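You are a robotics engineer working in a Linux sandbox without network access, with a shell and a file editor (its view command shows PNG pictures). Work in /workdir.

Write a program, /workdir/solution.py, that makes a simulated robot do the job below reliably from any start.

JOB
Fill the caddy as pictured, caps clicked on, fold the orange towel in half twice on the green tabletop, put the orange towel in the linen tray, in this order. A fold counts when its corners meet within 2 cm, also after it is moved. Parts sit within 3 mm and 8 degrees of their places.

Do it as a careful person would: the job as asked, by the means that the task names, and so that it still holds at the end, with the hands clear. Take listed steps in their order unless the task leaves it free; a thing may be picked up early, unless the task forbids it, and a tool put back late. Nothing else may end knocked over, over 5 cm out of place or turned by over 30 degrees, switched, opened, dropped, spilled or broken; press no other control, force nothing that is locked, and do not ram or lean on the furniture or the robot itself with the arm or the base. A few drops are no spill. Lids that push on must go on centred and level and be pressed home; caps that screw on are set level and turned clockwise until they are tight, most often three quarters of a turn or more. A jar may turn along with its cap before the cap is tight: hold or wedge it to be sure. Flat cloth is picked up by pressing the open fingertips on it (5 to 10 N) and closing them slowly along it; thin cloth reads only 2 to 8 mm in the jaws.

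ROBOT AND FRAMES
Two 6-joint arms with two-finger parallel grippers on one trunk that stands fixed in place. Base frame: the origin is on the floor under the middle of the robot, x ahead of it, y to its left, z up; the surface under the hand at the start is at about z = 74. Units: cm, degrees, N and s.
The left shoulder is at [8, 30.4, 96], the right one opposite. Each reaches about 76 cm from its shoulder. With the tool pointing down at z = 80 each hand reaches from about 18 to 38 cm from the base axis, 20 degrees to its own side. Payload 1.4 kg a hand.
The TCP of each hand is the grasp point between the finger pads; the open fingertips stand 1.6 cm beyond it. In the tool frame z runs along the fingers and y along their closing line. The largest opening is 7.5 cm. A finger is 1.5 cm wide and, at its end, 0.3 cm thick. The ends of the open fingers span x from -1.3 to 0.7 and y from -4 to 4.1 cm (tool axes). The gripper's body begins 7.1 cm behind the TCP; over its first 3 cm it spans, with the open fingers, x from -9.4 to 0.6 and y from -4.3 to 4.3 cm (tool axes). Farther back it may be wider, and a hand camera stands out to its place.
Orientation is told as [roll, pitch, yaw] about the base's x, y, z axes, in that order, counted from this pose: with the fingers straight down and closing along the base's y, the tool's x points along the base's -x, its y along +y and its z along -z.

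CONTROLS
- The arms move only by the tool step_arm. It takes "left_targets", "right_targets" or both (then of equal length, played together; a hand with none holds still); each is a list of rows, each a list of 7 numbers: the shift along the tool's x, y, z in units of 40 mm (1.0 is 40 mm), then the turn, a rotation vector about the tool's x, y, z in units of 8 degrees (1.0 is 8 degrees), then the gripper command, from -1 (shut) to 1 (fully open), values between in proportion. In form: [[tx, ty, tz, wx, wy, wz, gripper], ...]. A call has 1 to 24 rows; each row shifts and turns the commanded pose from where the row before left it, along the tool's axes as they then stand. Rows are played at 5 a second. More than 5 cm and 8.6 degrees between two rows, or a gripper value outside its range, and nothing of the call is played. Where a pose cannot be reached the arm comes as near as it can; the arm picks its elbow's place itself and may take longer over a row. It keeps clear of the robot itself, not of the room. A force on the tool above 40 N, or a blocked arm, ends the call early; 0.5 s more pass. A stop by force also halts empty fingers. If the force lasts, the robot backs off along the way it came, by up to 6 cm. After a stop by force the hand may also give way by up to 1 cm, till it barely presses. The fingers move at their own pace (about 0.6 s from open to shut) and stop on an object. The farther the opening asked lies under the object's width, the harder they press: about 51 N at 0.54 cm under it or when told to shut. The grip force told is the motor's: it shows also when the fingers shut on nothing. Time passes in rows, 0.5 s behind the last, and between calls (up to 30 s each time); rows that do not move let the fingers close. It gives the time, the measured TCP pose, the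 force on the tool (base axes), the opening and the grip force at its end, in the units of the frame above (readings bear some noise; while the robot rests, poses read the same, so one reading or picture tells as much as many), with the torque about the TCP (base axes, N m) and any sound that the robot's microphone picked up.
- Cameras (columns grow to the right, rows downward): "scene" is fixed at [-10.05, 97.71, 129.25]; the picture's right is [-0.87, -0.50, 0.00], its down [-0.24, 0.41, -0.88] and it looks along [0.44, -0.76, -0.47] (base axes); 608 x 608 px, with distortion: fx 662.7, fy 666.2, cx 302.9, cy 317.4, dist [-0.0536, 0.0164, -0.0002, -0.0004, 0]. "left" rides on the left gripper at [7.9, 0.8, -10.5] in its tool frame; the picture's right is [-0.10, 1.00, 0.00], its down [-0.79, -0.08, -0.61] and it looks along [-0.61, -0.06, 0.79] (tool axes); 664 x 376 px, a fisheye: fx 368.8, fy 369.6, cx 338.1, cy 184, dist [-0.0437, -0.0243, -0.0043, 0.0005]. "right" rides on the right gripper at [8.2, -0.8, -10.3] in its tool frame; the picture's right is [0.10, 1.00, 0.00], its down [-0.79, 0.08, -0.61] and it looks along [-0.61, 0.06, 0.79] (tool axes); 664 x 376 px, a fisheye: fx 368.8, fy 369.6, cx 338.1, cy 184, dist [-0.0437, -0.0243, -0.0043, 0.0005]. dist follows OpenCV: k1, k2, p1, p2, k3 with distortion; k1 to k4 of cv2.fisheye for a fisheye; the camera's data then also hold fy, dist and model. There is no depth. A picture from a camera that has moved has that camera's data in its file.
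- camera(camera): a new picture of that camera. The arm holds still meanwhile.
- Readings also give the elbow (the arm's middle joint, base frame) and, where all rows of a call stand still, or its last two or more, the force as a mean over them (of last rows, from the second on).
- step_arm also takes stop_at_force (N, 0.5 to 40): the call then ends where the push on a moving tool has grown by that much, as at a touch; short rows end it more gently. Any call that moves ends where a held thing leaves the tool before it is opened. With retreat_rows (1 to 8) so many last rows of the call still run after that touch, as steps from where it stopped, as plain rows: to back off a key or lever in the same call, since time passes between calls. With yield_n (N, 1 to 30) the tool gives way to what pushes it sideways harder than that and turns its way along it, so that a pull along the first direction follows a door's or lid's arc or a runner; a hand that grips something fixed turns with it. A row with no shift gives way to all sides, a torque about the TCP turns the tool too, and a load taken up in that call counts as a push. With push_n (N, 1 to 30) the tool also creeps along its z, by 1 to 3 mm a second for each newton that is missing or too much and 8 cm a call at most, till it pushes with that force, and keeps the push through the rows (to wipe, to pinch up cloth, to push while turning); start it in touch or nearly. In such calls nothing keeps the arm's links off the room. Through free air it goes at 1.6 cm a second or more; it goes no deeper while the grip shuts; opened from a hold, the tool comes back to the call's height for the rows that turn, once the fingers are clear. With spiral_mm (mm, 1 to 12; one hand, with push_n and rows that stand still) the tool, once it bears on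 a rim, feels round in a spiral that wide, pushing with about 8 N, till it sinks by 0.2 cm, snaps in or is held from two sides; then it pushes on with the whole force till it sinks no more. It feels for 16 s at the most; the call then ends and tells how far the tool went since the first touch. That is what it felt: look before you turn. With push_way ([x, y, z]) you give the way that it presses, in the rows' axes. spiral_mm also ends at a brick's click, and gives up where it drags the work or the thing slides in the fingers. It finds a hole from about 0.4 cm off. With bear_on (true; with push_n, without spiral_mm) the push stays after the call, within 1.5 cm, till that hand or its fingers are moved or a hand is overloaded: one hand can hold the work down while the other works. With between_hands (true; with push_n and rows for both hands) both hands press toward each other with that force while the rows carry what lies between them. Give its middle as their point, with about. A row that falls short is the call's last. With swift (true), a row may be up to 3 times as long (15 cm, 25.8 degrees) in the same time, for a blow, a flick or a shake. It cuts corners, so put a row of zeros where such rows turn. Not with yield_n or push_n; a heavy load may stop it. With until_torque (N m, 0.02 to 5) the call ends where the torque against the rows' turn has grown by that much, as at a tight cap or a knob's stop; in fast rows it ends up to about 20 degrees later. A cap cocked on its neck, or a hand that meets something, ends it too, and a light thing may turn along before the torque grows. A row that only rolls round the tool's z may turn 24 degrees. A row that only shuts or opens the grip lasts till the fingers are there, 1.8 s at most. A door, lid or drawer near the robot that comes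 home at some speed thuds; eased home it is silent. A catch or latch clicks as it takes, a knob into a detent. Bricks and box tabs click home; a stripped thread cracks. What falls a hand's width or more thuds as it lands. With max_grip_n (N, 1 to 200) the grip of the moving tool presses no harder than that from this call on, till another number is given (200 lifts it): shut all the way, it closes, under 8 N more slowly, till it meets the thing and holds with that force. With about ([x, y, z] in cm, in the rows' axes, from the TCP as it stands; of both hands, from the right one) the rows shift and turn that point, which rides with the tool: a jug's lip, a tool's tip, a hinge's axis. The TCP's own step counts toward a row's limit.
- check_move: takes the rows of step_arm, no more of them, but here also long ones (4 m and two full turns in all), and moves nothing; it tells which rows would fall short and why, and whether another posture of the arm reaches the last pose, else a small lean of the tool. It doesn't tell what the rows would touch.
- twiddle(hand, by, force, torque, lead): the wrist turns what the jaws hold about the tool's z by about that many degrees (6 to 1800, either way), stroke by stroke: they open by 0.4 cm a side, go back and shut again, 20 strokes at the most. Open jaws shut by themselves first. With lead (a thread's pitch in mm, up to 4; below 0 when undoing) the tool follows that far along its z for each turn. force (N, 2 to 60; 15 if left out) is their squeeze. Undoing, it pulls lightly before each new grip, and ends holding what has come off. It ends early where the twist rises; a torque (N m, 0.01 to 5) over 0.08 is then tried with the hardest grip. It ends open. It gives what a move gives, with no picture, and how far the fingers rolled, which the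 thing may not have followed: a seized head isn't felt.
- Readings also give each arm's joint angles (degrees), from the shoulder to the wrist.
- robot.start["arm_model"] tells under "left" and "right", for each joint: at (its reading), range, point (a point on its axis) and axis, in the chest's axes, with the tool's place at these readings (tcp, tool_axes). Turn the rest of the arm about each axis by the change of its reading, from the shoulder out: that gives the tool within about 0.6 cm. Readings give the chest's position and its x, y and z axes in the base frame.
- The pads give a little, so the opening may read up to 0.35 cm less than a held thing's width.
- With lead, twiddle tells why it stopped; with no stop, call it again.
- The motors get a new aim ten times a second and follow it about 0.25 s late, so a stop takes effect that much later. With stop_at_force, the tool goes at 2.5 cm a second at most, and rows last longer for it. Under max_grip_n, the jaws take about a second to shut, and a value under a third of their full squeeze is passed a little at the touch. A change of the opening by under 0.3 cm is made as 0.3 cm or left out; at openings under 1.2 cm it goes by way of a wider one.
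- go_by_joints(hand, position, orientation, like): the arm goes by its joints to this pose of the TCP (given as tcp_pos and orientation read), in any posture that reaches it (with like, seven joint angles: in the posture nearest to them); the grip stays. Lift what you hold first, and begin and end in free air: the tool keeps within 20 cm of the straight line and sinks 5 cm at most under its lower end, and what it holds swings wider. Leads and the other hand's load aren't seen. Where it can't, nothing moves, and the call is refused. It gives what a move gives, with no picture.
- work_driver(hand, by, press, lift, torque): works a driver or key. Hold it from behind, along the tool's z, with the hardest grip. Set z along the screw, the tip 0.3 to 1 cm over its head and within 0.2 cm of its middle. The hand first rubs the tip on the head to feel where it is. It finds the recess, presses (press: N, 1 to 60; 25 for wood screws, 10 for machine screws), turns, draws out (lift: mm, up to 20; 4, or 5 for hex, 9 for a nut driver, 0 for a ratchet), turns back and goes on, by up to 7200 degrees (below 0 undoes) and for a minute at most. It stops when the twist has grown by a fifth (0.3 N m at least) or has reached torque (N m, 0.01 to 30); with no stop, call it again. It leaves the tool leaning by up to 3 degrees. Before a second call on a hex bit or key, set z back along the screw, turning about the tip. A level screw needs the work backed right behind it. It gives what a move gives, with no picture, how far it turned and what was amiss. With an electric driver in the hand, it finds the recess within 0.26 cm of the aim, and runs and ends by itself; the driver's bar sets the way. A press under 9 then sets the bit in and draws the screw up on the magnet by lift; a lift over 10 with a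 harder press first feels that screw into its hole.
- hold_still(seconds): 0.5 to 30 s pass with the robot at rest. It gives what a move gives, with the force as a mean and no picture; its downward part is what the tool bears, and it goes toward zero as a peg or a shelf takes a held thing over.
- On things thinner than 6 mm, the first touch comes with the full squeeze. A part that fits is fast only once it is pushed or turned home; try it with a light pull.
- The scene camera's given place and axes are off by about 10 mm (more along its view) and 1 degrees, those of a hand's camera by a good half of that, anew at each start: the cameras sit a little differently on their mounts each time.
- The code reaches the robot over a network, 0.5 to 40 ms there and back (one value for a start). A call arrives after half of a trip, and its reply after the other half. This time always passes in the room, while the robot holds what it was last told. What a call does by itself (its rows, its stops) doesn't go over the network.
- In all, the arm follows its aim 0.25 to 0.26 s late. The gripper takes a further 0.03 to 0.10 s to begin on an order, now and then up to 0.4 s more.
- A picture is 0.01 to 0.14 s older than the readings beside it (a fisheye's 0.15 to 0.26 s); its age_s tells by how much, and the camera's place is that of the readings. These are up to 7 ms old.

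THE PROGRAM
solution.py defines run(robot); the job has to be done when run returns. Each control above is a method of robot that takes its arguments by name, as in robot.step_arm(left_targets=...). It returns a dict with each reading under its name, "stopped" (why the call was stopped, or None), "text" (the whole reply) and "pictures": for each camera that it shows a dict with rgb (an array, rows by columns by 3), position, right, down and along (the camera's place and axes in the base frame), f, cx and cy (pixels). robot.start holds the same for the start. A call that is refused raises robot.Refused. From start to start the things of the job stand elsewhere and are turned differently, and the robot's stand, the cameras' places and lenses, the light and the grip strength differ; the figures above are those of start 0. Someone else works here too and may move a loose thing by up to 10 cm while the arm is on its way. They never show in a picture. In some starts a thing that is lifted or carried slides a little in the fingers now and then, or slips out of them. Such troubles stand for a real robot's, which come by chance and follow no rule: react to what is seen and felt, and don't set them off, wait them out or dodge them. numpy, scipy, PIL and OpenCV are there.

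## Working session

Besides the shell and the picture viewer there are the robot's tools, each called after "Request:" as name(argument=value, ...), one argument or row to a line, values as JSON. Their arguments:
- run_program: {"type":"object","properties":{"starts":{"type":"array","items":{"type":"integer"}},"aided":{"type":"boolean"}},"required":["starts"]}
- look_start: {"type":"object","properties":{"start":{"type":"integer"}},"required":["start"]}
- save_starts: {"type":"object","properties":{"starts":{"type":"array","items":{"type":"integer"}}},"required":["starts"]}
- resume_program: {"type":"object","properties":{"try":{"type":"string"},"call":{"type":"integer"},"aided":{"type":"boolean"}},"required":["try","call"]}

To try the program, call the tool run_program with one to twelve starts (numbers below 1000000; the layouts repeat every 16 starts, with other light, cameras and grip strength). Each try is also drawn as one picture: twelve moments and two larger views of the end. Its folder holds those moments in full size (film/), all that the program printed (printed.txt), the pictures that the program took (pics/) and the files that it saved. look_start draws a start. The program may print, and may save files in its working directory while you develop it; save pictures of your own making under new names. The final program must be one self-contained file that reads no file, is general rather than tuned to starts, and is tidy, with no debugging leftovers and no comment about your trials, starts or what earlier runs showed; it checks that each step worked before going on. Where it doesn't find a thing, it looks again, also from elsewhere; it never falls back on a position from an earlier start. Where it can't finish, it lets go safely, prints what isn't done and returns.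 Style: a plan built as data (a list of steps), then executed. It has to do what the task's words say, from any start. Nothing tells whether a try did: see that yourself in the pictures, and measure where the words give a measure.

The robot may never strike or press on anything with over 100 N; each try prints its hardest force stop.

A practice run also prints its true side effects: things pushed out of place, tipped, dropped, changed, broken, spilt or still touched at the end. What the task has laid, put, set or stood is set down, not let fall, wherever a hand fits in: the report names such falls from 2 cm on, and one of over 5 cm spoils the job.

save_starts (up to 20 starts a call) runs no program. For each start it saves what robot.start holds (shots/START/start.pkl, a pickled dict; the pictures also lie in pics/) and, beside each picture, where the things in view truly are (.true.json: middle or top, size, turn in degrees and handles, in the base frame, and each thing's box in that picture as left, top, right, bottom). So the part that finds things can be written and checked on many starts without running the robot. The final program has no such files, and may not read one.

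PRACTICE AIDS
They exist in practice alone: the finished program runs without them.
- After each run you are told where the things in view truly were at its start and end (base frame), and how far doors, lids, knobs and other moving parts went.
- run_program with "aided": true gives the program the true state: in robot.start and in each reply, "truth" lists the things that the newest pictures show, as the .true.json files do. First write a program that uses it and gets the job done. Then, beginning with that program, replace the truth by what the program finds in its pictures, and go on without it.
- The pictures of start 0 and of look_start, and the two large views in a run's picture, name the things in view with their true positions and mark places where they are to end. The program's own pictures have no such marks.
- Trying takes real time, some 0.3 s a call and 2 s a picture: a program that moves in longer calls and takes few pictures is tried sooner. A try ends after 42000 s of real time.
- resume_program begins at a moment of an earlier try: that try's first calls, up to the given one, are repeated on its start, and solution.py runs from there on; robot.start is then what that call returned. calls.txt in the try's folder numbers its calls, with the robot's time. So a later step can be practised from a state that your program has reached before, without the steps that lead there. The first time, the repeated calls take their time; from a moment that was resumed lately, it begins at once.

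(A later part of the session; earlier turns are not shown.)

```bash
cd /workdir && cat src/60_parts.py
```

```text
# ---------------------------------------------------------------- filling the caddy

SURVEY = [(36, 28, 96, 0, 0), (22, 46, 98, 0, 0), (23, 14, 98, 0, 0), (30, 40, 98, 0, 80), (30, 22, 98, 0, -70),
          (40, 50, 96, -10, 0), (42, 8, 96, -10, 0), (28, 22, 98, 0, 95), (24, 54, 98, 5, 35), (26, 4, 96, 0, -30)]
PARK = {"left": (30, 44, 99, -10, 0), "right": (28, -33, 100, -10, 0)}
PECKS = [0, -0.1, 0.1, 0, -0.22, 0.22, 0]

# A seat: what goes in, onto what and where, how it is taken, how far below the rim it ends, the point of its
# bottom that goes in first, the lean (degrees about x and y) that makes that point the lowest, the way it is
# then drawn against the wall, and whether it clicks.
Seat = namedtuple("Seat", "thing base at grip depth toe lean draw clicks", defaults=((0, 0, 0),) * 3 + (False,))


def station(x, y, z, pitch, yaw):
    return pose((x, y, z), tool_axes(0, pitch, yaw))


def clicked(sounds):
    return "snap" in sounds or "click" in sounds


class Filler:
    """Takes the loose parts with the left hand and seats them."""

    def __init__(self, rig, scene):
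        self.rig, self.scene, self.arm = rig, scene, rig.left
        self.seat = self.thing = self.base = self.hold = self.home = None

    def look(self, wanted=None):
        view = self.scene.look(self.arm)
        for thing in self.scene.held_by(self.arm):
            if not self.is_holding():
                raise Trouble(f"the {thing.name} has left the fingers")
            self.scene.measure_held(view, thing)
        return self.scene.update(view, wanted)

    def is_holding(self):
        return self.arm.width > max(0.07, self.hold.width - 0.6) and self.arm.width < self.hold.width + 0.35

    def survey(self, wanted=None, least=3):
        """Look over the table from one place after another, and closely at each hint, until the things are found."""
        scene, arm = self.scene, self.arm
        places = [station(*place) for place in SURVEY if arm.reaches(station(*place))]
        for count in range(24):
            missing = [thing for thing in wanted or scene.things.values() if not thing.found]
            if count >= least and not missing:
                return
            if count == max(least, 1):
                scene.glance()
            hinted = [thing.holder or thing for thing in missing if (thing.holder or thing).hints]
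            if count >= least and hinted and count % 3 < 2:
                spot = hinted[0].hints.pop(0)
                hinted[0].hints = [other for other in hinted[0].hints if norm((other - spot)[:2]) > 3]
                try:
                    place = vantage(scene, arm, vec(*spot[:2], TABLE_Z + hinted[0].height / 2), CRUISE + 2, -15)
                except Trouble:
                    continue
            elif places:
                place = places.pop(0)
            else:
                continue
            self.rig.travel(arm, place, 93.0, WIDEST)
            self.look()

    def fill(self, seat):
        """Seat a part, starting over when it was moved, has slipped or does not go in."""
        self.seat, self.thing, self.base = seat, self.scene.things[seat.thing], self.scene.things[seat.base]
        if self.base is not self.scene.caddy and not self.base.seated:
            raise Trouble(f"the {self.base.name} is not in its place")
        tried, staged = [], False
        for _ in range(8):
            self.survey([self.thing, self.base], 0)
            if not (self.thing.found and self.base.found):
                raise Trouble(f"the {self.thing.name} is not to be found")
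            try:
                rim = seat.depth * UP
                ways_in = [pose(rim + 3 * UP), self.leant(rim + UP, 1), self.leant(rim - 0.5 * UP, 1)]
                hold = choose_hold(self.scene, self.arm, self.thing, seat.grip, self.base,
                                   self.base.pose() @ pose(seat.at), ways_in, tried)
                if hold is None or (hold.cost > 3.0 and not staged):
                    staged = True
                    self.stage(tried)
                    continue
                self.take(hold, tried)
                self.bring()
                self.insert()
                fast = seat.clicks and self.press()
                self.release(self.base, pose(seat.at))
                self.check(fast)
                return
            except Trouble as trouble:
                print(f"{self.thing.name}: {trouble}")
                self.recover()
        raise Trouble(f"the {self.thing.name} would not go into its place")

    def stage(self, tried):
        """Move a thing that no one grip can take to its seat to where it is easier to get at."""
        scene, thing = self.scene, self.thing
        for spot, yaw in zip(free_spots(scene, thing)[::3], (0, 30, -30, 60, -60, 0)):
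            place = on_table(*spot[:2], yaw)
            hold = choose_hold(scene, self.arm, thing, self.seat.grip, scene.caddy, place, [pose(4 * UP)], tried)
            if hold is not None:
                self.take(hold, tried)
                place = place @ pose(R=self.upright())
                self.home = None, None, place
                self.set_down()
                tried.clear()
                return
        raise Trouble("the hand has no room to take it")

    def take(self, hold, tried):
        """Close in on the thing, looking at each stage, grip it and lift it."""
        rig, scene, arm, thing, grip = self.rig, self.scene, self.arm, self.thing, self.seat.grip
        self.hold = hold
        planned = thing.pose()
        tried.append((planned @ hold.pick)[:3, :3])
        _, pitch, yaw = tool_angles(tried[-1])
        rig.travel(arm, vantage(scene, arm, apply(planned, (0, 0, thing.height / 2)), CRUISE, pitch, yaw), CRUISE, WIDEST)
        for stage, rise in enumerate((thing.height - grip.height + 2.2, 0.0, 0.0)):
            if not self.spots(thing) and (stage == 0 or not thing.found):
                raise Trouble("it does not show where it was")
            drift = difference(thing.pose(), planned)
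            if norm(drift[:3]) > 1.2 or norm(drift[3:]) > 0.2:
                tried.clear()
                raise Trouble("it has been moved")
            target = shifted(thing.pose() @ hold.pick, rise * UP)
            if stage == 0:
                rig.travel(arm, target, CRUISE, hold.opening)
            elif stage == 1:
                rig.move(arm, target, 1.0, rest=2)
            else:
                rig.trim(arm, target, within=0.12)
        rig.set_jaws([arm], 0.0, rest=5, max_grip_n=grip.force)
        note("took", arm.width, vec(*hold.gaps, hold.cost), tool_angles(arm.pose()[:3, :3]), tool_angles((self.base.pose() @ hold.place)[:3, :3]), apply(inverse(arm.pose()), thing.pose()[:3, 3]) - inverse(hold.pick)[:3, 3])
        if not self.is_holding():
            raise Trouble("the fingers missed it")
        self.home = thing.holder, thing.offset, thing.pose()
        offset = inverse(arm.pose()) @ thing.pose()
        if thing.period:
            across = max((sign * axis for axis in offset[:3, :2].T for sign in (1, -1)), key=lambda axis: axis[1])
            offset = nudged(offset, np.r_[0, 0, 0, cross(across, vec(0, 1, 0))])
        offset[1, 3] -= apply(offset, (0, 0, grip.height))[1]
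        thing.put_on(arm, offset)
        rig.move(arm, shifted(arm.pose(), 3 * UP), 1.0, rest=2)
        self.look()

    def spots(self, thing):
        """Look, and tell whether the thing showed."""
        if thing.holder is None or thing.holder.name == "coin holder":
            return (thing.holder or thing) in self.look(thing.holder or thing)
        view = self.scene.look(self.arm)
        unmasked = copy.copy(view)
        unmasked.labels = view.labels.copy()
        self.scene.update(view)
        unmasked.pose = view.pose
        return self.scene.measure_seated(unmasked, thing)

    def carrying_level(self):
        return max(CRUISE, CRUISE - 2.5 + self.arm.pose()[2, 3] - self.thing.pose()[2, 3])

    def leant(self, shift, leaning):
        """The thing's pose in its seat's frame, for a shift of its toe and a share of its lean."""
        return pose(vec(*self.seat.toe) + shift, rot(np.radians(self.seat.lean) * leaning)) @ pose(-vec(*self.seat.toe))

    def upright(self):
        """How the thing will be turned in its seat."""
        R = (self.hold.place @ inverse(self.hold.pick))[:3, :3]
        return R if self.thing.name == "coin" else turn_z(bearing(R[:, 0]))

    def hand_for(self, shift, leaning=0.0):
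        seated = self.base.pose() @ pose(self.seat.at) @ self.leant(shift, leaning) @ pose(R=self.upright())
        return seated @ inverse(self.thing.offset)

    def foot(self):
        """Where the thing is, from its seat."""
        return apply(inverse(self.base.pose()), self.thing.pose()[:3, 3]) - self.seat.at

    def lower(self, shift, leaning=0.0, step=0.4, rest=0):
        self.rig.creep(self.arm, self.hand_for(shift, leaning), self.thing.offset[:3, 3], step, rest=rest)

    def bring(self):
        self.rig.travel(self.arm, self.hand_for((0, 0, self.seat.depth + 3.0)), self.carrying_level())
        note("bring", [t.name for t in self.look(self.scene.caddy) if t.seated or t is self.scene.caddy])

    def insert(self):
        """Lower the thing into its seat; a round one goes in toe first, is drawn against the wall and stood up.

        Where it meets the rim, lift it, look again and try a little aside. A touch from below turns the wrist
        forward, so the thing is offered a little short.
        """
        arm, rim, way = self.arm, self.seat.depth * UP, vec(*self.seat.draw)
        probe, short = max(-0.2, self.seat.depth - 1.5) * UP, 0.0 if way.any() else -0.2
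        for peck in PECKS:
            aside = vec(short, peck, 0)
            start = aside - 0.4 * way + rim
            self.lower(start + UP, 1, 0.7, rest=2)
            self.look()
            self.lower(start + 0.35 * UP, 1)
            if way.any():
                a = self.foot()
                stages = [(-0.4, 0.1, 1), (-0.35, 0.45, 1), (-0.1, 0.5, 1), (0.15, 0.5, 1), (0.35, 0.5, 1),
                          (0.35, 0.55, 0.75), (0.3, 0.65, 0.5), (0.25, 0.75, 0.25), (0.15, 0.9, 0)]
                poses = [self.hand_for(aside + slide * way + rim - dip * UP, lean) for slide, dip, lean in stages]
                self.rig.play({arm: arm.along(poses + [self.hand_for(aside + 0.1 * way + probe)])}, rest=2)
            else:
                self.rig.trim(arm, self.hand_for(start + 0.15 * UP), self.thing.offset[:3, 3], 0.16)
                a = self.foot()
                self.lower(aside + probe, step=0.3, rest=2)
            c = self.foot()
            self.look()
            x, y, z = self.foot()
            note("peck", aside, a, c, "seen", self.foot(), round(tilt_of(self.thing.pose()), 1), arm.force)
            if z < self.seat.depth - 0.6 or (z < self.seat.depth - 0.3 and math.hypot(x, y) < 0.3):
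                if probe[2] > 0:
                    self.lower(vec(x, y, -0.1))
                    note("down", self.foot())
                return
            short = float(np.clip(short - 0.15 * np.sign(x) * (abs(x) > 0.45), -0.5, 0.2))
            self.lower(aside + rim + 1.8 * UP, step=0.8)
        raise Trouble("it does not go in")

    def press(self):
        """Press straight down, harder and harder. Returns whether it clicked."""
        rig, arm = self.rig, self.arm
        rig.heard, rest = "", arm.here
        rig.set_jaws([arm], 0.0, max_grip_n=45)
        try:
            for push in (8, 14, 20, 25, 30, 34):
                rig.play({arm: [rest] * 2}, push=-push * UP, rest=2)
                note("press", push, self.foot(), arm.force, rig.heard)
                if clicked(rig.heard):
                    break
            rig.play({arm: [rest] * 3})
        except Stopped as stop:
            print(f"{self.thing.name}: {stop}")
        return clicked(rig.heard)

    def release(self, holder, offset):
        self.thing.put_on(holder, offset)
        self.rig.set_jaws([self.arm], min(WIDEST, self.arm.width + 0.7), rest=3)
        self.rig.rise(self.arm, max(CRUISE, self.arm.pose()[2, 3] + 5))

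    def check(self, fast):
        """See that the thing sits in its place. One that lies on the rim stays known as it lies there."""
        thing = self.thing
        middle = apply(thing.pose(), (0, 0, thing.height / 2))
        for pitch, yaw in ((-15, 0), (-10, -45), (-10, 45)):
            self.rig.travel(self.arm, vantage(self.scene, self.arm, middle, CRUISE, pitch, yaw), CRUISE, WIDEST)
            if self.spots(thing):
                x, y, z = self.foot()
                note("check", self.foot(), round(tilt_of(thing.pose()), 1), thing.offset[:3, 0], fast)
                if not fast and (math.hypot(x, y) > 0.6 or z > 0.4 or tilt_of(thing.pose()) > 6):
                    raise Trouble("it sits askew")
                break
        else:
            note("check failed")
        if self.seat.clicks and not fast:
            raise Trouble("it has not clicked")
        thing.put_on(self.base, pose(self.seat.at), seated=True)

    def set_down(self):
        """Put what the hand holds where it is at home."""
        rig, arm, thing = self.rig, self.arm, self.thing
        holder, offset, place = self.home
        try:
            rig.travel(arm, shifted(place @ inverse(thing.offset), 4 * UP), self.carrying_level())
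            self.scene.measure_held(self.scene.look(arm), thing)
            rig.move(arm, shifted(place @ inverse(thing.offset), -0.15 * UP), 0.5, rest=1)
        except Trouble as trouble:
            print(f"{thing.name}: {trouble}")
        if holder is None:
            self.scene.forget(thing, (*thing.pose()[:2, 3], bearing(thing.pose()[:3, 0])), 0.4, 4.0)
        self.release(holder, offset)

    def recover(self):
        """Leave the hand empty and high. What it still holds is set down where it came from."""
        rig, arm, thing = self.rig, self.arm, self.thing
        if thing.holder is arm and self.is_holding():
            self.set_down()
            return
        if thing.holder is arm:
            thing.hints = [vec(*thing.pose()[:2, 3], 0)]
            thing.lose()
        rig.set_jaws([arm], max(arm.width, self.hold.opening) if self.hold else WIDEST)
        rig.rise(arm, CRUISE)


BOTTLE_GRIP = Grip(6.6, PAD, {None: 3.8}, 20, 1.2, -10)
CAP_GRIP = Grip(1.3, PAD, {None: 2.7}, 25, 1.0, -10)
SEATS = [*(Seat(f"{name} bottle", "caddy", (*at, FLOOR), BOTTLE_GRIP, 2.57, (-1.89, 0, 0), (0, -9, 0), (-1, 0, 0))
           for name, at in RINGS.items()),
         *(Seat(f"{name} cap", f"{name} bottle", (0, 0, COLLAR), CAP_GRIP, 1.16, (-0.95, 0, 0), (0, -9, 0), (1, 0, 0), True)
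           for name in RINGS),
         Seat("soap", "caddy", (*SOAP_DISH, FLOOR), Grip(1.95, PAD, {0: 5.0, 90: 3.4}, 15, 1.0, -20), 0.87),
         Seat("brush", "caddy", (*BRUSH_DISH, FLOOR), Grip(1.8, PAD, {0: 6.4, 90: 2.4}, 15, 1.0, -20), 0.87),
         Seat("mug", "caddy", (*MUG_RING, FLOOR), Grip(5.6, PAD, {None: 4.85}, 12, 1.2, -20), 1.57,
              (-2.15, 0, 0), (0, -7, 0), (-1, 0, 0)),
         Seat("coin", "caddy", (*SLOT, FLOOR + 1.3), Grip(0.0, PAD + (0, 0, 1.05), {0: 0.2}, 15, 1.0, -15), 1.22)]
```

```bash
cd /workdir && cat src/30_vision.py src/35_things.py
```

```text
# ---------------------------------------------------------------- pictures

OTHER, TABLE, BLUE, GREEN, PINK, ORANGE, YELLOW, WOOD, PALE, GREY, DARK, UNSEEN = range(12)


class View:
    """A picture with its lens, its pose in the base frame and a colour label for each pixel."""

    def __init__(self, picture):
        self.rgb = np.asarray(picture["rgb"], np.float32)
        self.height, self.width = self.rgb.shape[:2]
        self.focal = vec(picture["f"], picture["fy"])
        self.centre = vec(picture["cx"], picture["cy"])
        self.dist = np.array(picture["dist"], float)
        self.fisheye = picture["model"] == "fisheye"
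        self.pose = camera_pose(picture)
        self.labels = self.label_colours()

    def label_colours(self):
        """Colours are judged against the tabletop's, which takes out exposure and colour cast."""
        level = np.log(cv2.GaussianBlur(self.rgb, (0, 0), 0.7) + 8)
        red, blue, bright = level[..., 0] - level[..., 1], level[..., 2] - level[..., 1], level.max(axis=2)
        table = (red < -0.07) & (red > -0.45) & (blue < -0.03) & (blue > -0.45) & (bright > 4.2)
        usual = (-0.16, -0.21, 5.0)
        if table.sum() > 4000:
            usual = [np.median(channel[table]) for channel in (red, blue, bright)]
        red, blue, bright = red - usual[0], blue - usual[1], bright - usual[2]
        shade = np.minimum(bright, 0)
        labels = np.full(red.shape, OTHER, np.uint8)
        neutral = (red > 0.08) & (red < 0.42) & (blue > -0.16) & (blue < 0.42)
        labels[neutral] = GREY
        labels[neutral & (bright > -0.3)] = PALE
        labels[(bright < -0.55) & (red > -0.05) & (red < 0.5) & (blue > -0.25)] = DARK
        labels[(red < 0.085) & (blue < 0.13) & (blue > -0.6)] = TABLE
        labels[(red > 0.15) & (blue < -0.2)] = WOOD
        labels[(bright < -1.05) | ((bright < -0.7) & (red > 0.085))] = DARK
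        labels[(red > 0.1) & (red < 0.62) & (blue < -0.6 + 0.3 * shade)] = YELLOW
        labels[(red > 0.56 - 0.15 * shade) & (blue < 0.08)] = ORANGE
        labels[(red > 0.42 - 0.1 * shade) & (blue > 0.13)] = PINK
        labels[(red < 0.1) & (blue - 0.25 * red > 0.42)] = BLUE
        labels[(red < -0.1) & (blue < -0.1) & (red + blue < -0.42 + 0.65 * shade)] = GREEN
        self.creamy = bright - 3 * blue
        return labels

    @property
    def eye(self):
        return self.pose[:3, 3]

    def project(self, points):
        """Pixels of base-frame points; those behind or far beside the camera land outside the picture."""
        local = (np.asarray(points, float) - self.eye) @ self.pose[:3, :3]
        radius = np.maximum(np.hypot(local[..., 0], local[..., 1]), 1e-9)
        angle = np.arctan2(radius, local[..., 2])
        k = self.dist
        if self.fisheye:
            a = angle * angle
            spread = np.where(angle < 1.15, angle * (1 + a * (k[0] + a * (k[1] + a * (k[2] + a * k[3])))), 2 * angle)
        else:
            a = np.tan(np.minimum(angle, 1.0)) ** 2
            spread = np.sqrt(a) * (1 + a * (k[0] + a * k[1]))
        return self.centre + self.focal * local[..., :2] * (spread / radius)[..., None]

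    def rays(self, pixels):
        flat = (np.asarray(pixels, float) - self.centre) / self.focal
        spread = np.maximum(np.linalg.norm(flat, axis=-1), 1e-9)
        k, guess = self.dist, spread
        for _ in range(12):
            a = guess * guess
            grown = 1 + a * (k[0] + a * (k[1] + (a * (k[2] + a * k[3]) if self.fisheye else 0)))
            guess = np.minimum(spread / grown, 1.25)
        angle = guess if self.fisheye else np.arctan(guess)
        local = np.concatenate([flat * (np.sin(angle) / spread)[..., None], np.cos(angle)[..., None]], axis=-1)
        return local @ self.pose[:3, :3].T

    def on_level(self, pixels, z):
        rays = self.rays(pixels)
        return self.eye + rays * ((z - self.eye[2]) / np.minimum(rays[..., 2], -1e-3))[..., None]

    def inside(self, pixels, border=0):
        u, v = pixels[..., 0], pixels[..., 1]
        within_lens = np.linalg.norm((pixels - self.centre) / self.focal, axis=-1) < 0.93
        return (u >= border) & (v >= border) & (u <= self.width - 1 - border) & (v <= self.height - 1 - border) & within_lens

    def labels_at(self, pixels):
        u = np.clip(np.rint(pixels[..., 0]), 0, self.width - 1).astype(int)
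        v = np.clip(np.rint(pixels[..., 1]), 0, self.height - 1).astype(int)
        return np.where(self.inside(pixels), self.labels[v, u], UNSEEN)

    def cover(self, shape, T, grow=0):
        """The pixels that a shape takes up."""
        mask = np.zeros((self.height, self.width), np.uint8)
        for piece in shape:
            pixels = self.project(apply(T, piece.points))
            if self.inside(pixels, -30).any():
                cv2.fillConvexPoly(mask, cv2.convexHull(np.rint(pixels).astype(np.int32)), 1)
        kernel = np.ones((2 * abs(grow) + 1,) * 2, np.uint8)
        return (cv2.dilate if grow > 0 else cv2.erode)(mask, kernel) > 0

    def facing(self, solids):
        """The pixels whose rays meet large solids that stand in the base frame."""
        grid = np.stack(np.meshgrid(np.arange(2, self.width, 4), np.arange(2, self.height, 4)), axis=-1)
        met = np.any([np.isfinite(solid.entry(self.eye, self.rays(grid).reshape(-1, 3))) for solid in solids], axis=0)
        return cv2.resize(met.reshape(grid.shape[:2]).astype(np.uint8), (self.width, self.height)) > 0

    def showing(self, colours, labels=None):
        return (colours >> (self.labels if labels is None else labels).astype(int)) & 1 > 0

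    def sample(self, image, pixels):
        pixels = pixels.astype(np.float32)
        return cv2.remap(image, pixels[..., 0], pixels[..., 1], cv2.INTER_LINEAR, borderMode=cv2.BORDER_REPLICATE)

    def find_edges(self, pixels, normals, colours, reach, against_dark):
        """Along each normal, how far off the nearest place lies where the wanted colour ends (nan: none)."""
        offsets = np.arange(-reach - 4, reach + 4.01, 0.5)
        lines = pixels[:, None] + offsets[None, :, None] * normals[:, None]
        labels = self.labels_at(lines)
        own = self.showing(colours[:, None], labels).astype(int)
        unknown = (labels == UNSEEN) | ((labels == DARK) & (own == 0) & (not against_dark))
        middle = np.arange(8, len(offsets) - 8)
        before = sum(own[:, middle - k] for k in (0, 1, 3, 5))
        after = sum(own[:, middle + k] | unknown[:, middle + k] for k in (3, 5, 7))
        ends = (before == 4) & (own[:, middle + 1] == 0) & (after == 0)
        nearest = middle[np.argmin(np.where(ends, np.abs(offsets[middle]), 1e3), axis=1)]
        window = np.arange(-6, 7)
        profile = self.sample(self.rgb, lines)[np.arange(len(pixels))[:, None], nearest[:, None] + window]
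        change = profile[:, -2:].mean(axis=1) - profile[:, :2].mean(axis=1)
        slope = np.einsum("nkc,nc->nk", profile[:, 2:] - profile[:, :-2], unit(change))
        weight = np.maximum(slope - 0.4 * slope.max(axis=1, keepdims=True), 0)
        found = offsets[nearest] + 0.5 * (weight @ window[1:-1]) / np.maximum(weight.sum(axis=1), 1e-6)
        found[~ends.any(axis=1) | (np.linalg.norm(change, axis=1) < 12)] = np.nan
        return found, ~unknown[:, len(offsets) // 2 + np.arange(-6, 7, 3)].any(axis=1)


# ---------------------------------------------------------------- shapes and their outlines

class Piece:
    """A convex solid whose outline shows in the given colours."""

    def __init__(self, corners, colours, spacing=0.3, is_round=False):
        self.corners, self.is_round = np.asarray(corners, float), is_round
        self.low, self.high = self.corners.min(axis=0), self.corners.max(axis=0)
        self.colours = sum(1 << colour for colour in colours)
        hull = ConvexHull(self.corners)
        self.planes = np.unique(hull.equations.round(6), axis=0)
        self.middle = self.corners.mean(axis=0)
        self.radius = np.linalg.norm(self.corners - self.middle, axis=1).max()
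        rows = []
        for face, (triangle, neighbours) in enumerate(zip(hull.simplices, hull.neighbors)):
            for k, other in enumerate(neighbours):
                first, second = hull.equations[face, :3], hull.equations[other, :3]
                if other > face and first @ second < 0.9999:
                    a, b = self.corners[np.delete(triangle, k)]
                    count = max(1, round(norm(b - a) / spacing))
                    rows += [(a + (b - a) * (i + 0.5) / count, unit(b - a), first, second) for i in range(count)]
        self.points, self.tangents, self.first, self.second = np.array(rows).transpose(1, 0, 2)

    def painted(self, *colours):
        piece = copy.copy(self)
        piece.colours = sum(1 << colour for colour in colours)
        return piece

    def moved(self, shift):
        piece = copy.copy(self)
        for name in ("corners", "points", "middle", "low", "high"):
            setattr(piece, name, getattr(self, name) + shift)
        piece.planes = np.column_stack([self.planes[:, :3], self.planes[:, 3] - self.planes[:, :3] @ shift])
        return piece

    def entry(self, eye, rays):
        """Distance at which each ray enters the solid (inf: it misses), in the solid's frame."""
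        gap = -(self.planes[:, :3] @ eye + self.planes[:, 3])
        rate = rays @ self.planes[:, :3].T
        reach = gap / np.where(np.abs(rate) < 1e-9, 1e-9, rate)
        enter = np.where(rate < 0, reach, -np.inf).max(axis=1)
        leave = np.where(rate >= 0, reach, np.inf).min(axis=1)
        return np.where((enter < leave) & (leave > 0), enter, np.inf)

    def gap(self, points):
        """Distance of points from the upright column that holds the solid (below 0: inside)."""
        aside, half = np.abs(points - (self.low + self.high) / 2)[:, :2], (self.high - self.low)[:2] / 2
        over = np.linalg.norm(aside, axis=1, keepdims=True) - half[0] if self.is_round else aside - half
        over = np.column_stack([over, points[:, 2] - self.high[2]])
        return np.linalg.norm(np.maximum(over, 0), axis=1) + np.minimum(over.max(axis=1), 0)


def turned(profile, colours, at=(0, 0), sides=36):
    """A solid of revolution from (radius, height) pairs."""
    angles = np.arange(sides) * 2 * np.pi / sides
    corners = [(at[0] + r * math.cos(a), at[1] + r * math.sin(a), z) for r, z in profile for a in angles]
    return Piece(corners, colours, is_round=True)


def block(size, low, colours, at=(0, 0), rounding=0.0, spacing=0.3):
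    signs = np.array([(x, y, z) for x in (-1, 1) for y in (-1, 1) for z in (-1, 1)], float)
    bulge = unit(np.array([(x, y, z) for x in range(3) for y in range(3) for z in range(3) if max(x, y, z) == 2], float))
    corners = (np.array(size) / 2 - rounding + rounding * (bulge if rounding else bulge[:1]))[None] * signs[:, None]
    return Piece(corners.reshape(-1, 3) + (at[0], at[1], low + size[2] / 2), colours, spacing)


def outline(view, shape, T, others=(), whole=False):
    """The visible outline of a shape at pose T: points, their pixels, outward normals and colours."""
    eye = apply(inverse(T), view.eye)
    solids = [(piece, T) for piece in shape] + [(piece, place) for pieces, place in others for piece in pieces]
    found = []
    for piece in shape:
        if not piece.colours:
            continue
        sight = piece.points - eye
        rim = (np.einsum("ij,ij->i", piece.first, sight) < 0) != (np.einsum("ij,ij->i", piece.second, sight) < 0)
        out = unit(np.cross(piece.tangents[rim], sight[rim]))
        out *= np.sign(np.einsum("ij,ij->i", out, (piece.first + piece.second)[rim]))[:, None]
        points, out, along = apply(T, piece.points[rim]), out @ T[:3, :3].T, piece.tangents[rim] @ T[:3, :3].T
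        depth = np.linalg.norm(points - view.eye, axis=1)
        rays = unit(points + out * (2.0 * depth / view.focal[0])[:, None] - view.eye)
        clear = np.ones(len(points), bool)
        for solid, place in solids:
            to_middle = apply(place, solid.middle) - view.eye
            near = np.linalg.norm(np.cross(rays, to_middle), axis=1) < solid.radius
            if solid is not piece and near.any():
                hit = solid.entry(apply(inverse(place), view.eye), rays[near] @ place[:3, :3])
                clear[near] &= np.isinf(hit) if solid.colours & piece.colours or not solid.colours else hit > depth[near] - 0.4
        found.append((points[clear], out[clear], along[clear], np.full(clear.sum(), piece.colours)))
    points, out, along, colours = (np.concatenate(column) for column in zip(*found))
    pixels = view.project(points)
    normals = unit(view.project(points + 0.01 * along) - pixels)[:, ::-1] * (1, -1)
    normals *= np.sign(np.einsum("ij,ij->i", normals, view.project(points + 0.01 * out) - pixels))[:, None]
    shown = view.inside(pixels, 3) | whole
    return points[shown], pixels[shown], normals[shown], colours[shown]


class Fit:
    """A shape's pose as a picture shows it, with how much of the outline bears it out."""

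    def __init__(self, T, information=None, matched=0, share=0.0):
        self.pose, self.matched, self.share = T, matched, share
        self.information = np.zeros((6, 6)) if information is None else information

    def good(self, matched=20, share=0.55):
        return self.matched >= matched and self.share >= share


def stiffness(shift, turn):
    """The weight of a prior from its spreads: cm along, and degrees about, the base's axes."""
    return np.diag(1 / np.r_[np.broadcast_to(shift, 3), np.radians(np.broadcast_to(turn, 3))] ** 2)


def fit_outline(view, shape, start, prior, others=(), reach=12, against_dark=False, centre=None):
    """Move a shape from its start pose until its outline lies on the picture's colour edges."""
    T, centre = start, start if centre is None else centre
    fit = Fit(start)
    for span in [reach, reach] + [s for s in (24, 12, 6, 6) if s < reach] + [3, 3]:
        points, pixels, normals, colours = outline(view, shape, T, others)
        if len(points) < 6:
            return Fit(start)
        off, visible = view.find_edges(pixels, normals, colours, span, against_dark)
        seen = np.isfinite(off)
        if seen.sum() < 6:
            return Fit(start)
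        points, pixels, normals, off = points[seen], pixels[seen], normals[seen], off[seen]
        rate = np.stack([np.einsum("ij,ij->i", view.project(points + 0.01 * axis) - pixels, normals) for axis in np.eye(3)], 1) / 0.01
        J = np.hstack([rate, np.cross(points - T[:3, 3], rate)])
        step, pull = np.zeros(6), prior @ difference(centre, T)
        for width in (span / 2, span / 3, span / 5, span / 5):
            weight = 1 / (1 + ((off - J @ step) / width) ** 2) ** 2 / max(width, 0.8) ** 2
            information = J.T @ (J * weight[:, None])
            step = np.linalg.solve(information + prior, J.T @ (weight * off) + pull)
        T = nudged(T, step)
        matched = int((np.abs(off - J @ step) < 1.3).sum())
        fit = Fit(T, information, matched, matched / max(matched, visible.sum(), 1))
    return fit


def on_table(x, y, yaw=0.0):
    return pose((x, y, TABLE_Z), turn_z(yaw))


def search(view, shape, centre, reach, yaws, slack=0.3):
    """Places on the table, as x, y and yaw, where the picture shows a shape's outline, best first."""
    axis = np.arange(-reach, reach + 0.01, 1.3 * slack)
    grid = np.stack(np.meshgrid(axis + centre[0], axis + centre[1], [TABLE_Z]), axis=-1).reshape(-1, 3)
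    key = shape[-1]
    away = cv2.distanceTransform((~view.showing(key.colours)).astype(np.uint8), cv2.DIST_L2, 3)
    pixels, scales = view.project(grid + key.middle), view.focal[0] / np.linalg.norm(grid - view.eye, axis=1)
    near = view.sample(away, pixels.reshape(len(axis), -1, 2)).ravel() < 0.35 * key.radius * scales
    seeds = near & view.inside(pixels) & (scales > 5)
    grid, scales = grid[seeds], scales[seeds]
    cells = np.unique(grid[:, :2] // 6, axis=0, return_inverse=True)[1].ravel()
    found = []
    for cell in np.unique(cells):
        places, scale = grid[cells == cell], scales[cells == cell].mean()
        middle = places.mean(axis=0)
        for yaw in yaws:
            points, _, normals, colours = outline(view, shape, pose(middle, turn_z(yaw)), whole=True)
            some = slice(None, None, 1 + len(points) // 48)
            pixels = view.project(points[some] + (places - middle)[:, None])
            inner, outer = (view.labels_at(pixels + sign * max(slack * scale, 2.0) * normals[some]) for sign in (-1, 1))
            seen = (inner != UNSEEN) & (outer != UNSEEN)
            borne = seen & view.showing(colours[some], inner) & ~view.showing(colours[some], outer)
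            scores = borne.sum(axis=1) / np.maximum(seen.sum(axis=1), 0.7 * seen.shape[1] + 1e-6)
            found.append((scores.max(), vec(*places[scores.argmax(), :2], yaw)))
    best = []
    for score, spot in sorted(found, key=lambda entry: -entry[0]):
        if score > 0.42 and all(norm((spot - other)[:2]) > 1.5 for other in best):
            best.append(spot)
    return best[:4]
# ---------------------------------------------------------------- the things of the job

WHITE = (PALE, GREY)
METAL = (PALE, GREY, DARK, WOOD, OTHER, YELLOW)
FLOOR = 0.8
COLOURS = {"blue": BLUE, "green": GREEN, "pink": PINK}
RINGS = {"blue": (3.3, 7.19), "green": (3.3, 0.98), "pink": (3.3, -5.23)}
MUG_RING, SOAP_DISH, BRUSH_DISH, SLOT = (-3.0, 7.77), (-3.17, 1.63), (-3.17, -5.06), (3.23, -9.7)
COLLAR = 9.04


def bottle_shape(colour):
    return [turned([(1.85, 0), (1.89, 0.05), (1.89, 3.3)], [colour]),
            turned([(1.92, 3.3), (1.92, 7.08)], WHITE),
            turned([(1.89, 7.08), (1.89, 7.71), (1.31, 8.48)], [colour]),
            turned([(1.34, 8.8), (1.34, COLLAR)], [colour]),
            turned([(0.89, 8.48), (0.89, 10.04), (0.76, 10.2)], [colour])]


def cap_shape(colour):
    return [turned([(1.35, 0), (1.35, 1.87), (1.23, 2.0)], [colour])]


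def ring_shape(colour, at=(0, 0)):
    return [turned([(2.365, FLOOR), (2.365, 3.37)], [colour], at)]


def disc(radius, thickness, colours):
    """A coin about its middle, its faces looking along y."""
    angles = np.arange(24) * np.pi / 12
    return Piece([(radius * math.sin(a), y, radius * math.cos(a)) for a in angles
                  for y in (-thickness / 2, thickness / 2)], colours, 0.15)


@functools.lru_cache(maxsize=64)
def finger_shape(width):
    """Both fingers in the tool's frame."""
    shape = []
    for side in (1, -1):
        def level(z, front, back, thickness):
            return [(front, side * width / 2, z), (front, side * (width / 2 + thickness), z),
                    (back, side * width / 2, z), (back, side * (width / 2 + 0.15), z)]

        tip, knee, root = level(1.65, 0.47, -0.71, 0.28), level(-0.62, 0.45, -2.49, 0.69), level(-3, 0.45, -3.93, 1.61)
        shape += [Piece(tip + knee, [DARK, GREY], 0.15), Piece(knee + root, [DARK, GREY], 0.15),
                  Piece(level(-2.9, 0.55, -4.03, 1.7) + level(-7, 1, -9, 3), [])]
    return shape


MUG = [turned([(2.15, 0), (2.47, 6.95), (2.42, 7.0)], [YELLOW])]
SOAP = [block((3.4, 5.0, 2.17), 0, WHITE, rounding=0.51)]
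BRISTLES = (2.2, 6.1, 1.35)
BRUSH = [block(BRISTLES, 1.15, []), block((2.4, 6.4, 1.2), 0, METAL + (ORANGE,), rounding=0.3)]
ROUGH_BRUSH = [block((2.3, 6.2, 2.4), 0, METAL + (ORANGE,), rounding=0.3), block((1, 1, 0.5), 0.3, (WOOD, YELLOW))]
HOLDER = [block((2.7, 0.9, 2.4), 0.4, []), block((4.0, 3.0, 0.02), 0.38, METAL)]
ROUGH_HOLDER = [block((4.0, 3.0, 0.02), 0.38, METAL), block((1.5, 0.1, 1.5), 1.2, (YELLOW, WOOD))]
COIN = [disc(1.3, 0.22, (YELLOW, WOOD, OTHER))]
CADDY = [block((12.37, 21.6, 0.585), FLOOR - 0.585, WHITE, rounding=0.29),
         turned([(2.65, FLOOR), (2.65, 2.37)], WHITE, MUG_RING),
         block((4.15, 5.7, 0.87), FLOOR, WHITE, SOAP_DISH),
         block((3.15, 7.15, 0.87), FLOOR, WHITE, BRUSH_DISH),
         block((3.45, 1.0, 1.22), FLOOR, WHITE, SLOT)]
CADDY += [ring_shape(COLOURS[name], at)[0] for name, at in RINGS.items()]
FURNITURE = [block((40, 90, 11), TABLE_Z, [], (-4.5, 0)), turned([(6, 85), (6, 104)], [], (7, 30.4)),
             turned([(6, 85), (6, 104)], [], (7, -30.4))]


class Thing:
    """Something to be found. It lies at a spot on the table, or rides on a holder: a hand or another thing."""

    def __init__(self, name, shape, period=0, rough=None):
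        self.name, self.shape, self.rough, self.period = name, shape, rough or shape, period
        self.spot, self.index, self.placed = None, None, False
        self.holder, self.offset, self.seated, self.hints = None, None, False, []
        self.height = max(piece.high[2] for piece in shape)
        self.colours = functools.reduce(lambda a, b: a | b, [piece.colours for piece in shape + self.rough])

    @property
    def found(self):
        return self.holder.found if isinstance(self.holder, Thing) else self.placed

    def pose(self):
        return on_table(*self.spot) if self.holder is None else self.holder.pose() @ self.offset

    def put_on(self, holder, offset, seated=False):
        self.holder, self.offset, self.seated, self.placed, self.hints = holder, offset, seated, True, []

    def lose(self):
        self.holder, self.offset, self.seated, self.placed = None, None, False, False


def job_things():
    things = [Thing("caddy", CADDY, 360)]
    things += [Thing(f"{name} bottle", bottle_shape(colour)) for name, colour in COLOURS.items()]
    things += [Thing("mug", MUG)]
    things += [Thing(f"{name} cap", cap_shape(colour)) for name, colour in COLOURS.items()]
    things += [Thing("soap", SOAP, 180), Thing("brush", BRUSH, 180, ROUGH_BRUSH),
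               Thing("coin holder", HOLDER, 180, ROUGH_HOLDER), Thing("coin", COIN, 180)]
    things[-1].put_on(things[-2], pose((0, 0, 1.75)))
    return {thing.name: thing for thing in things}
```

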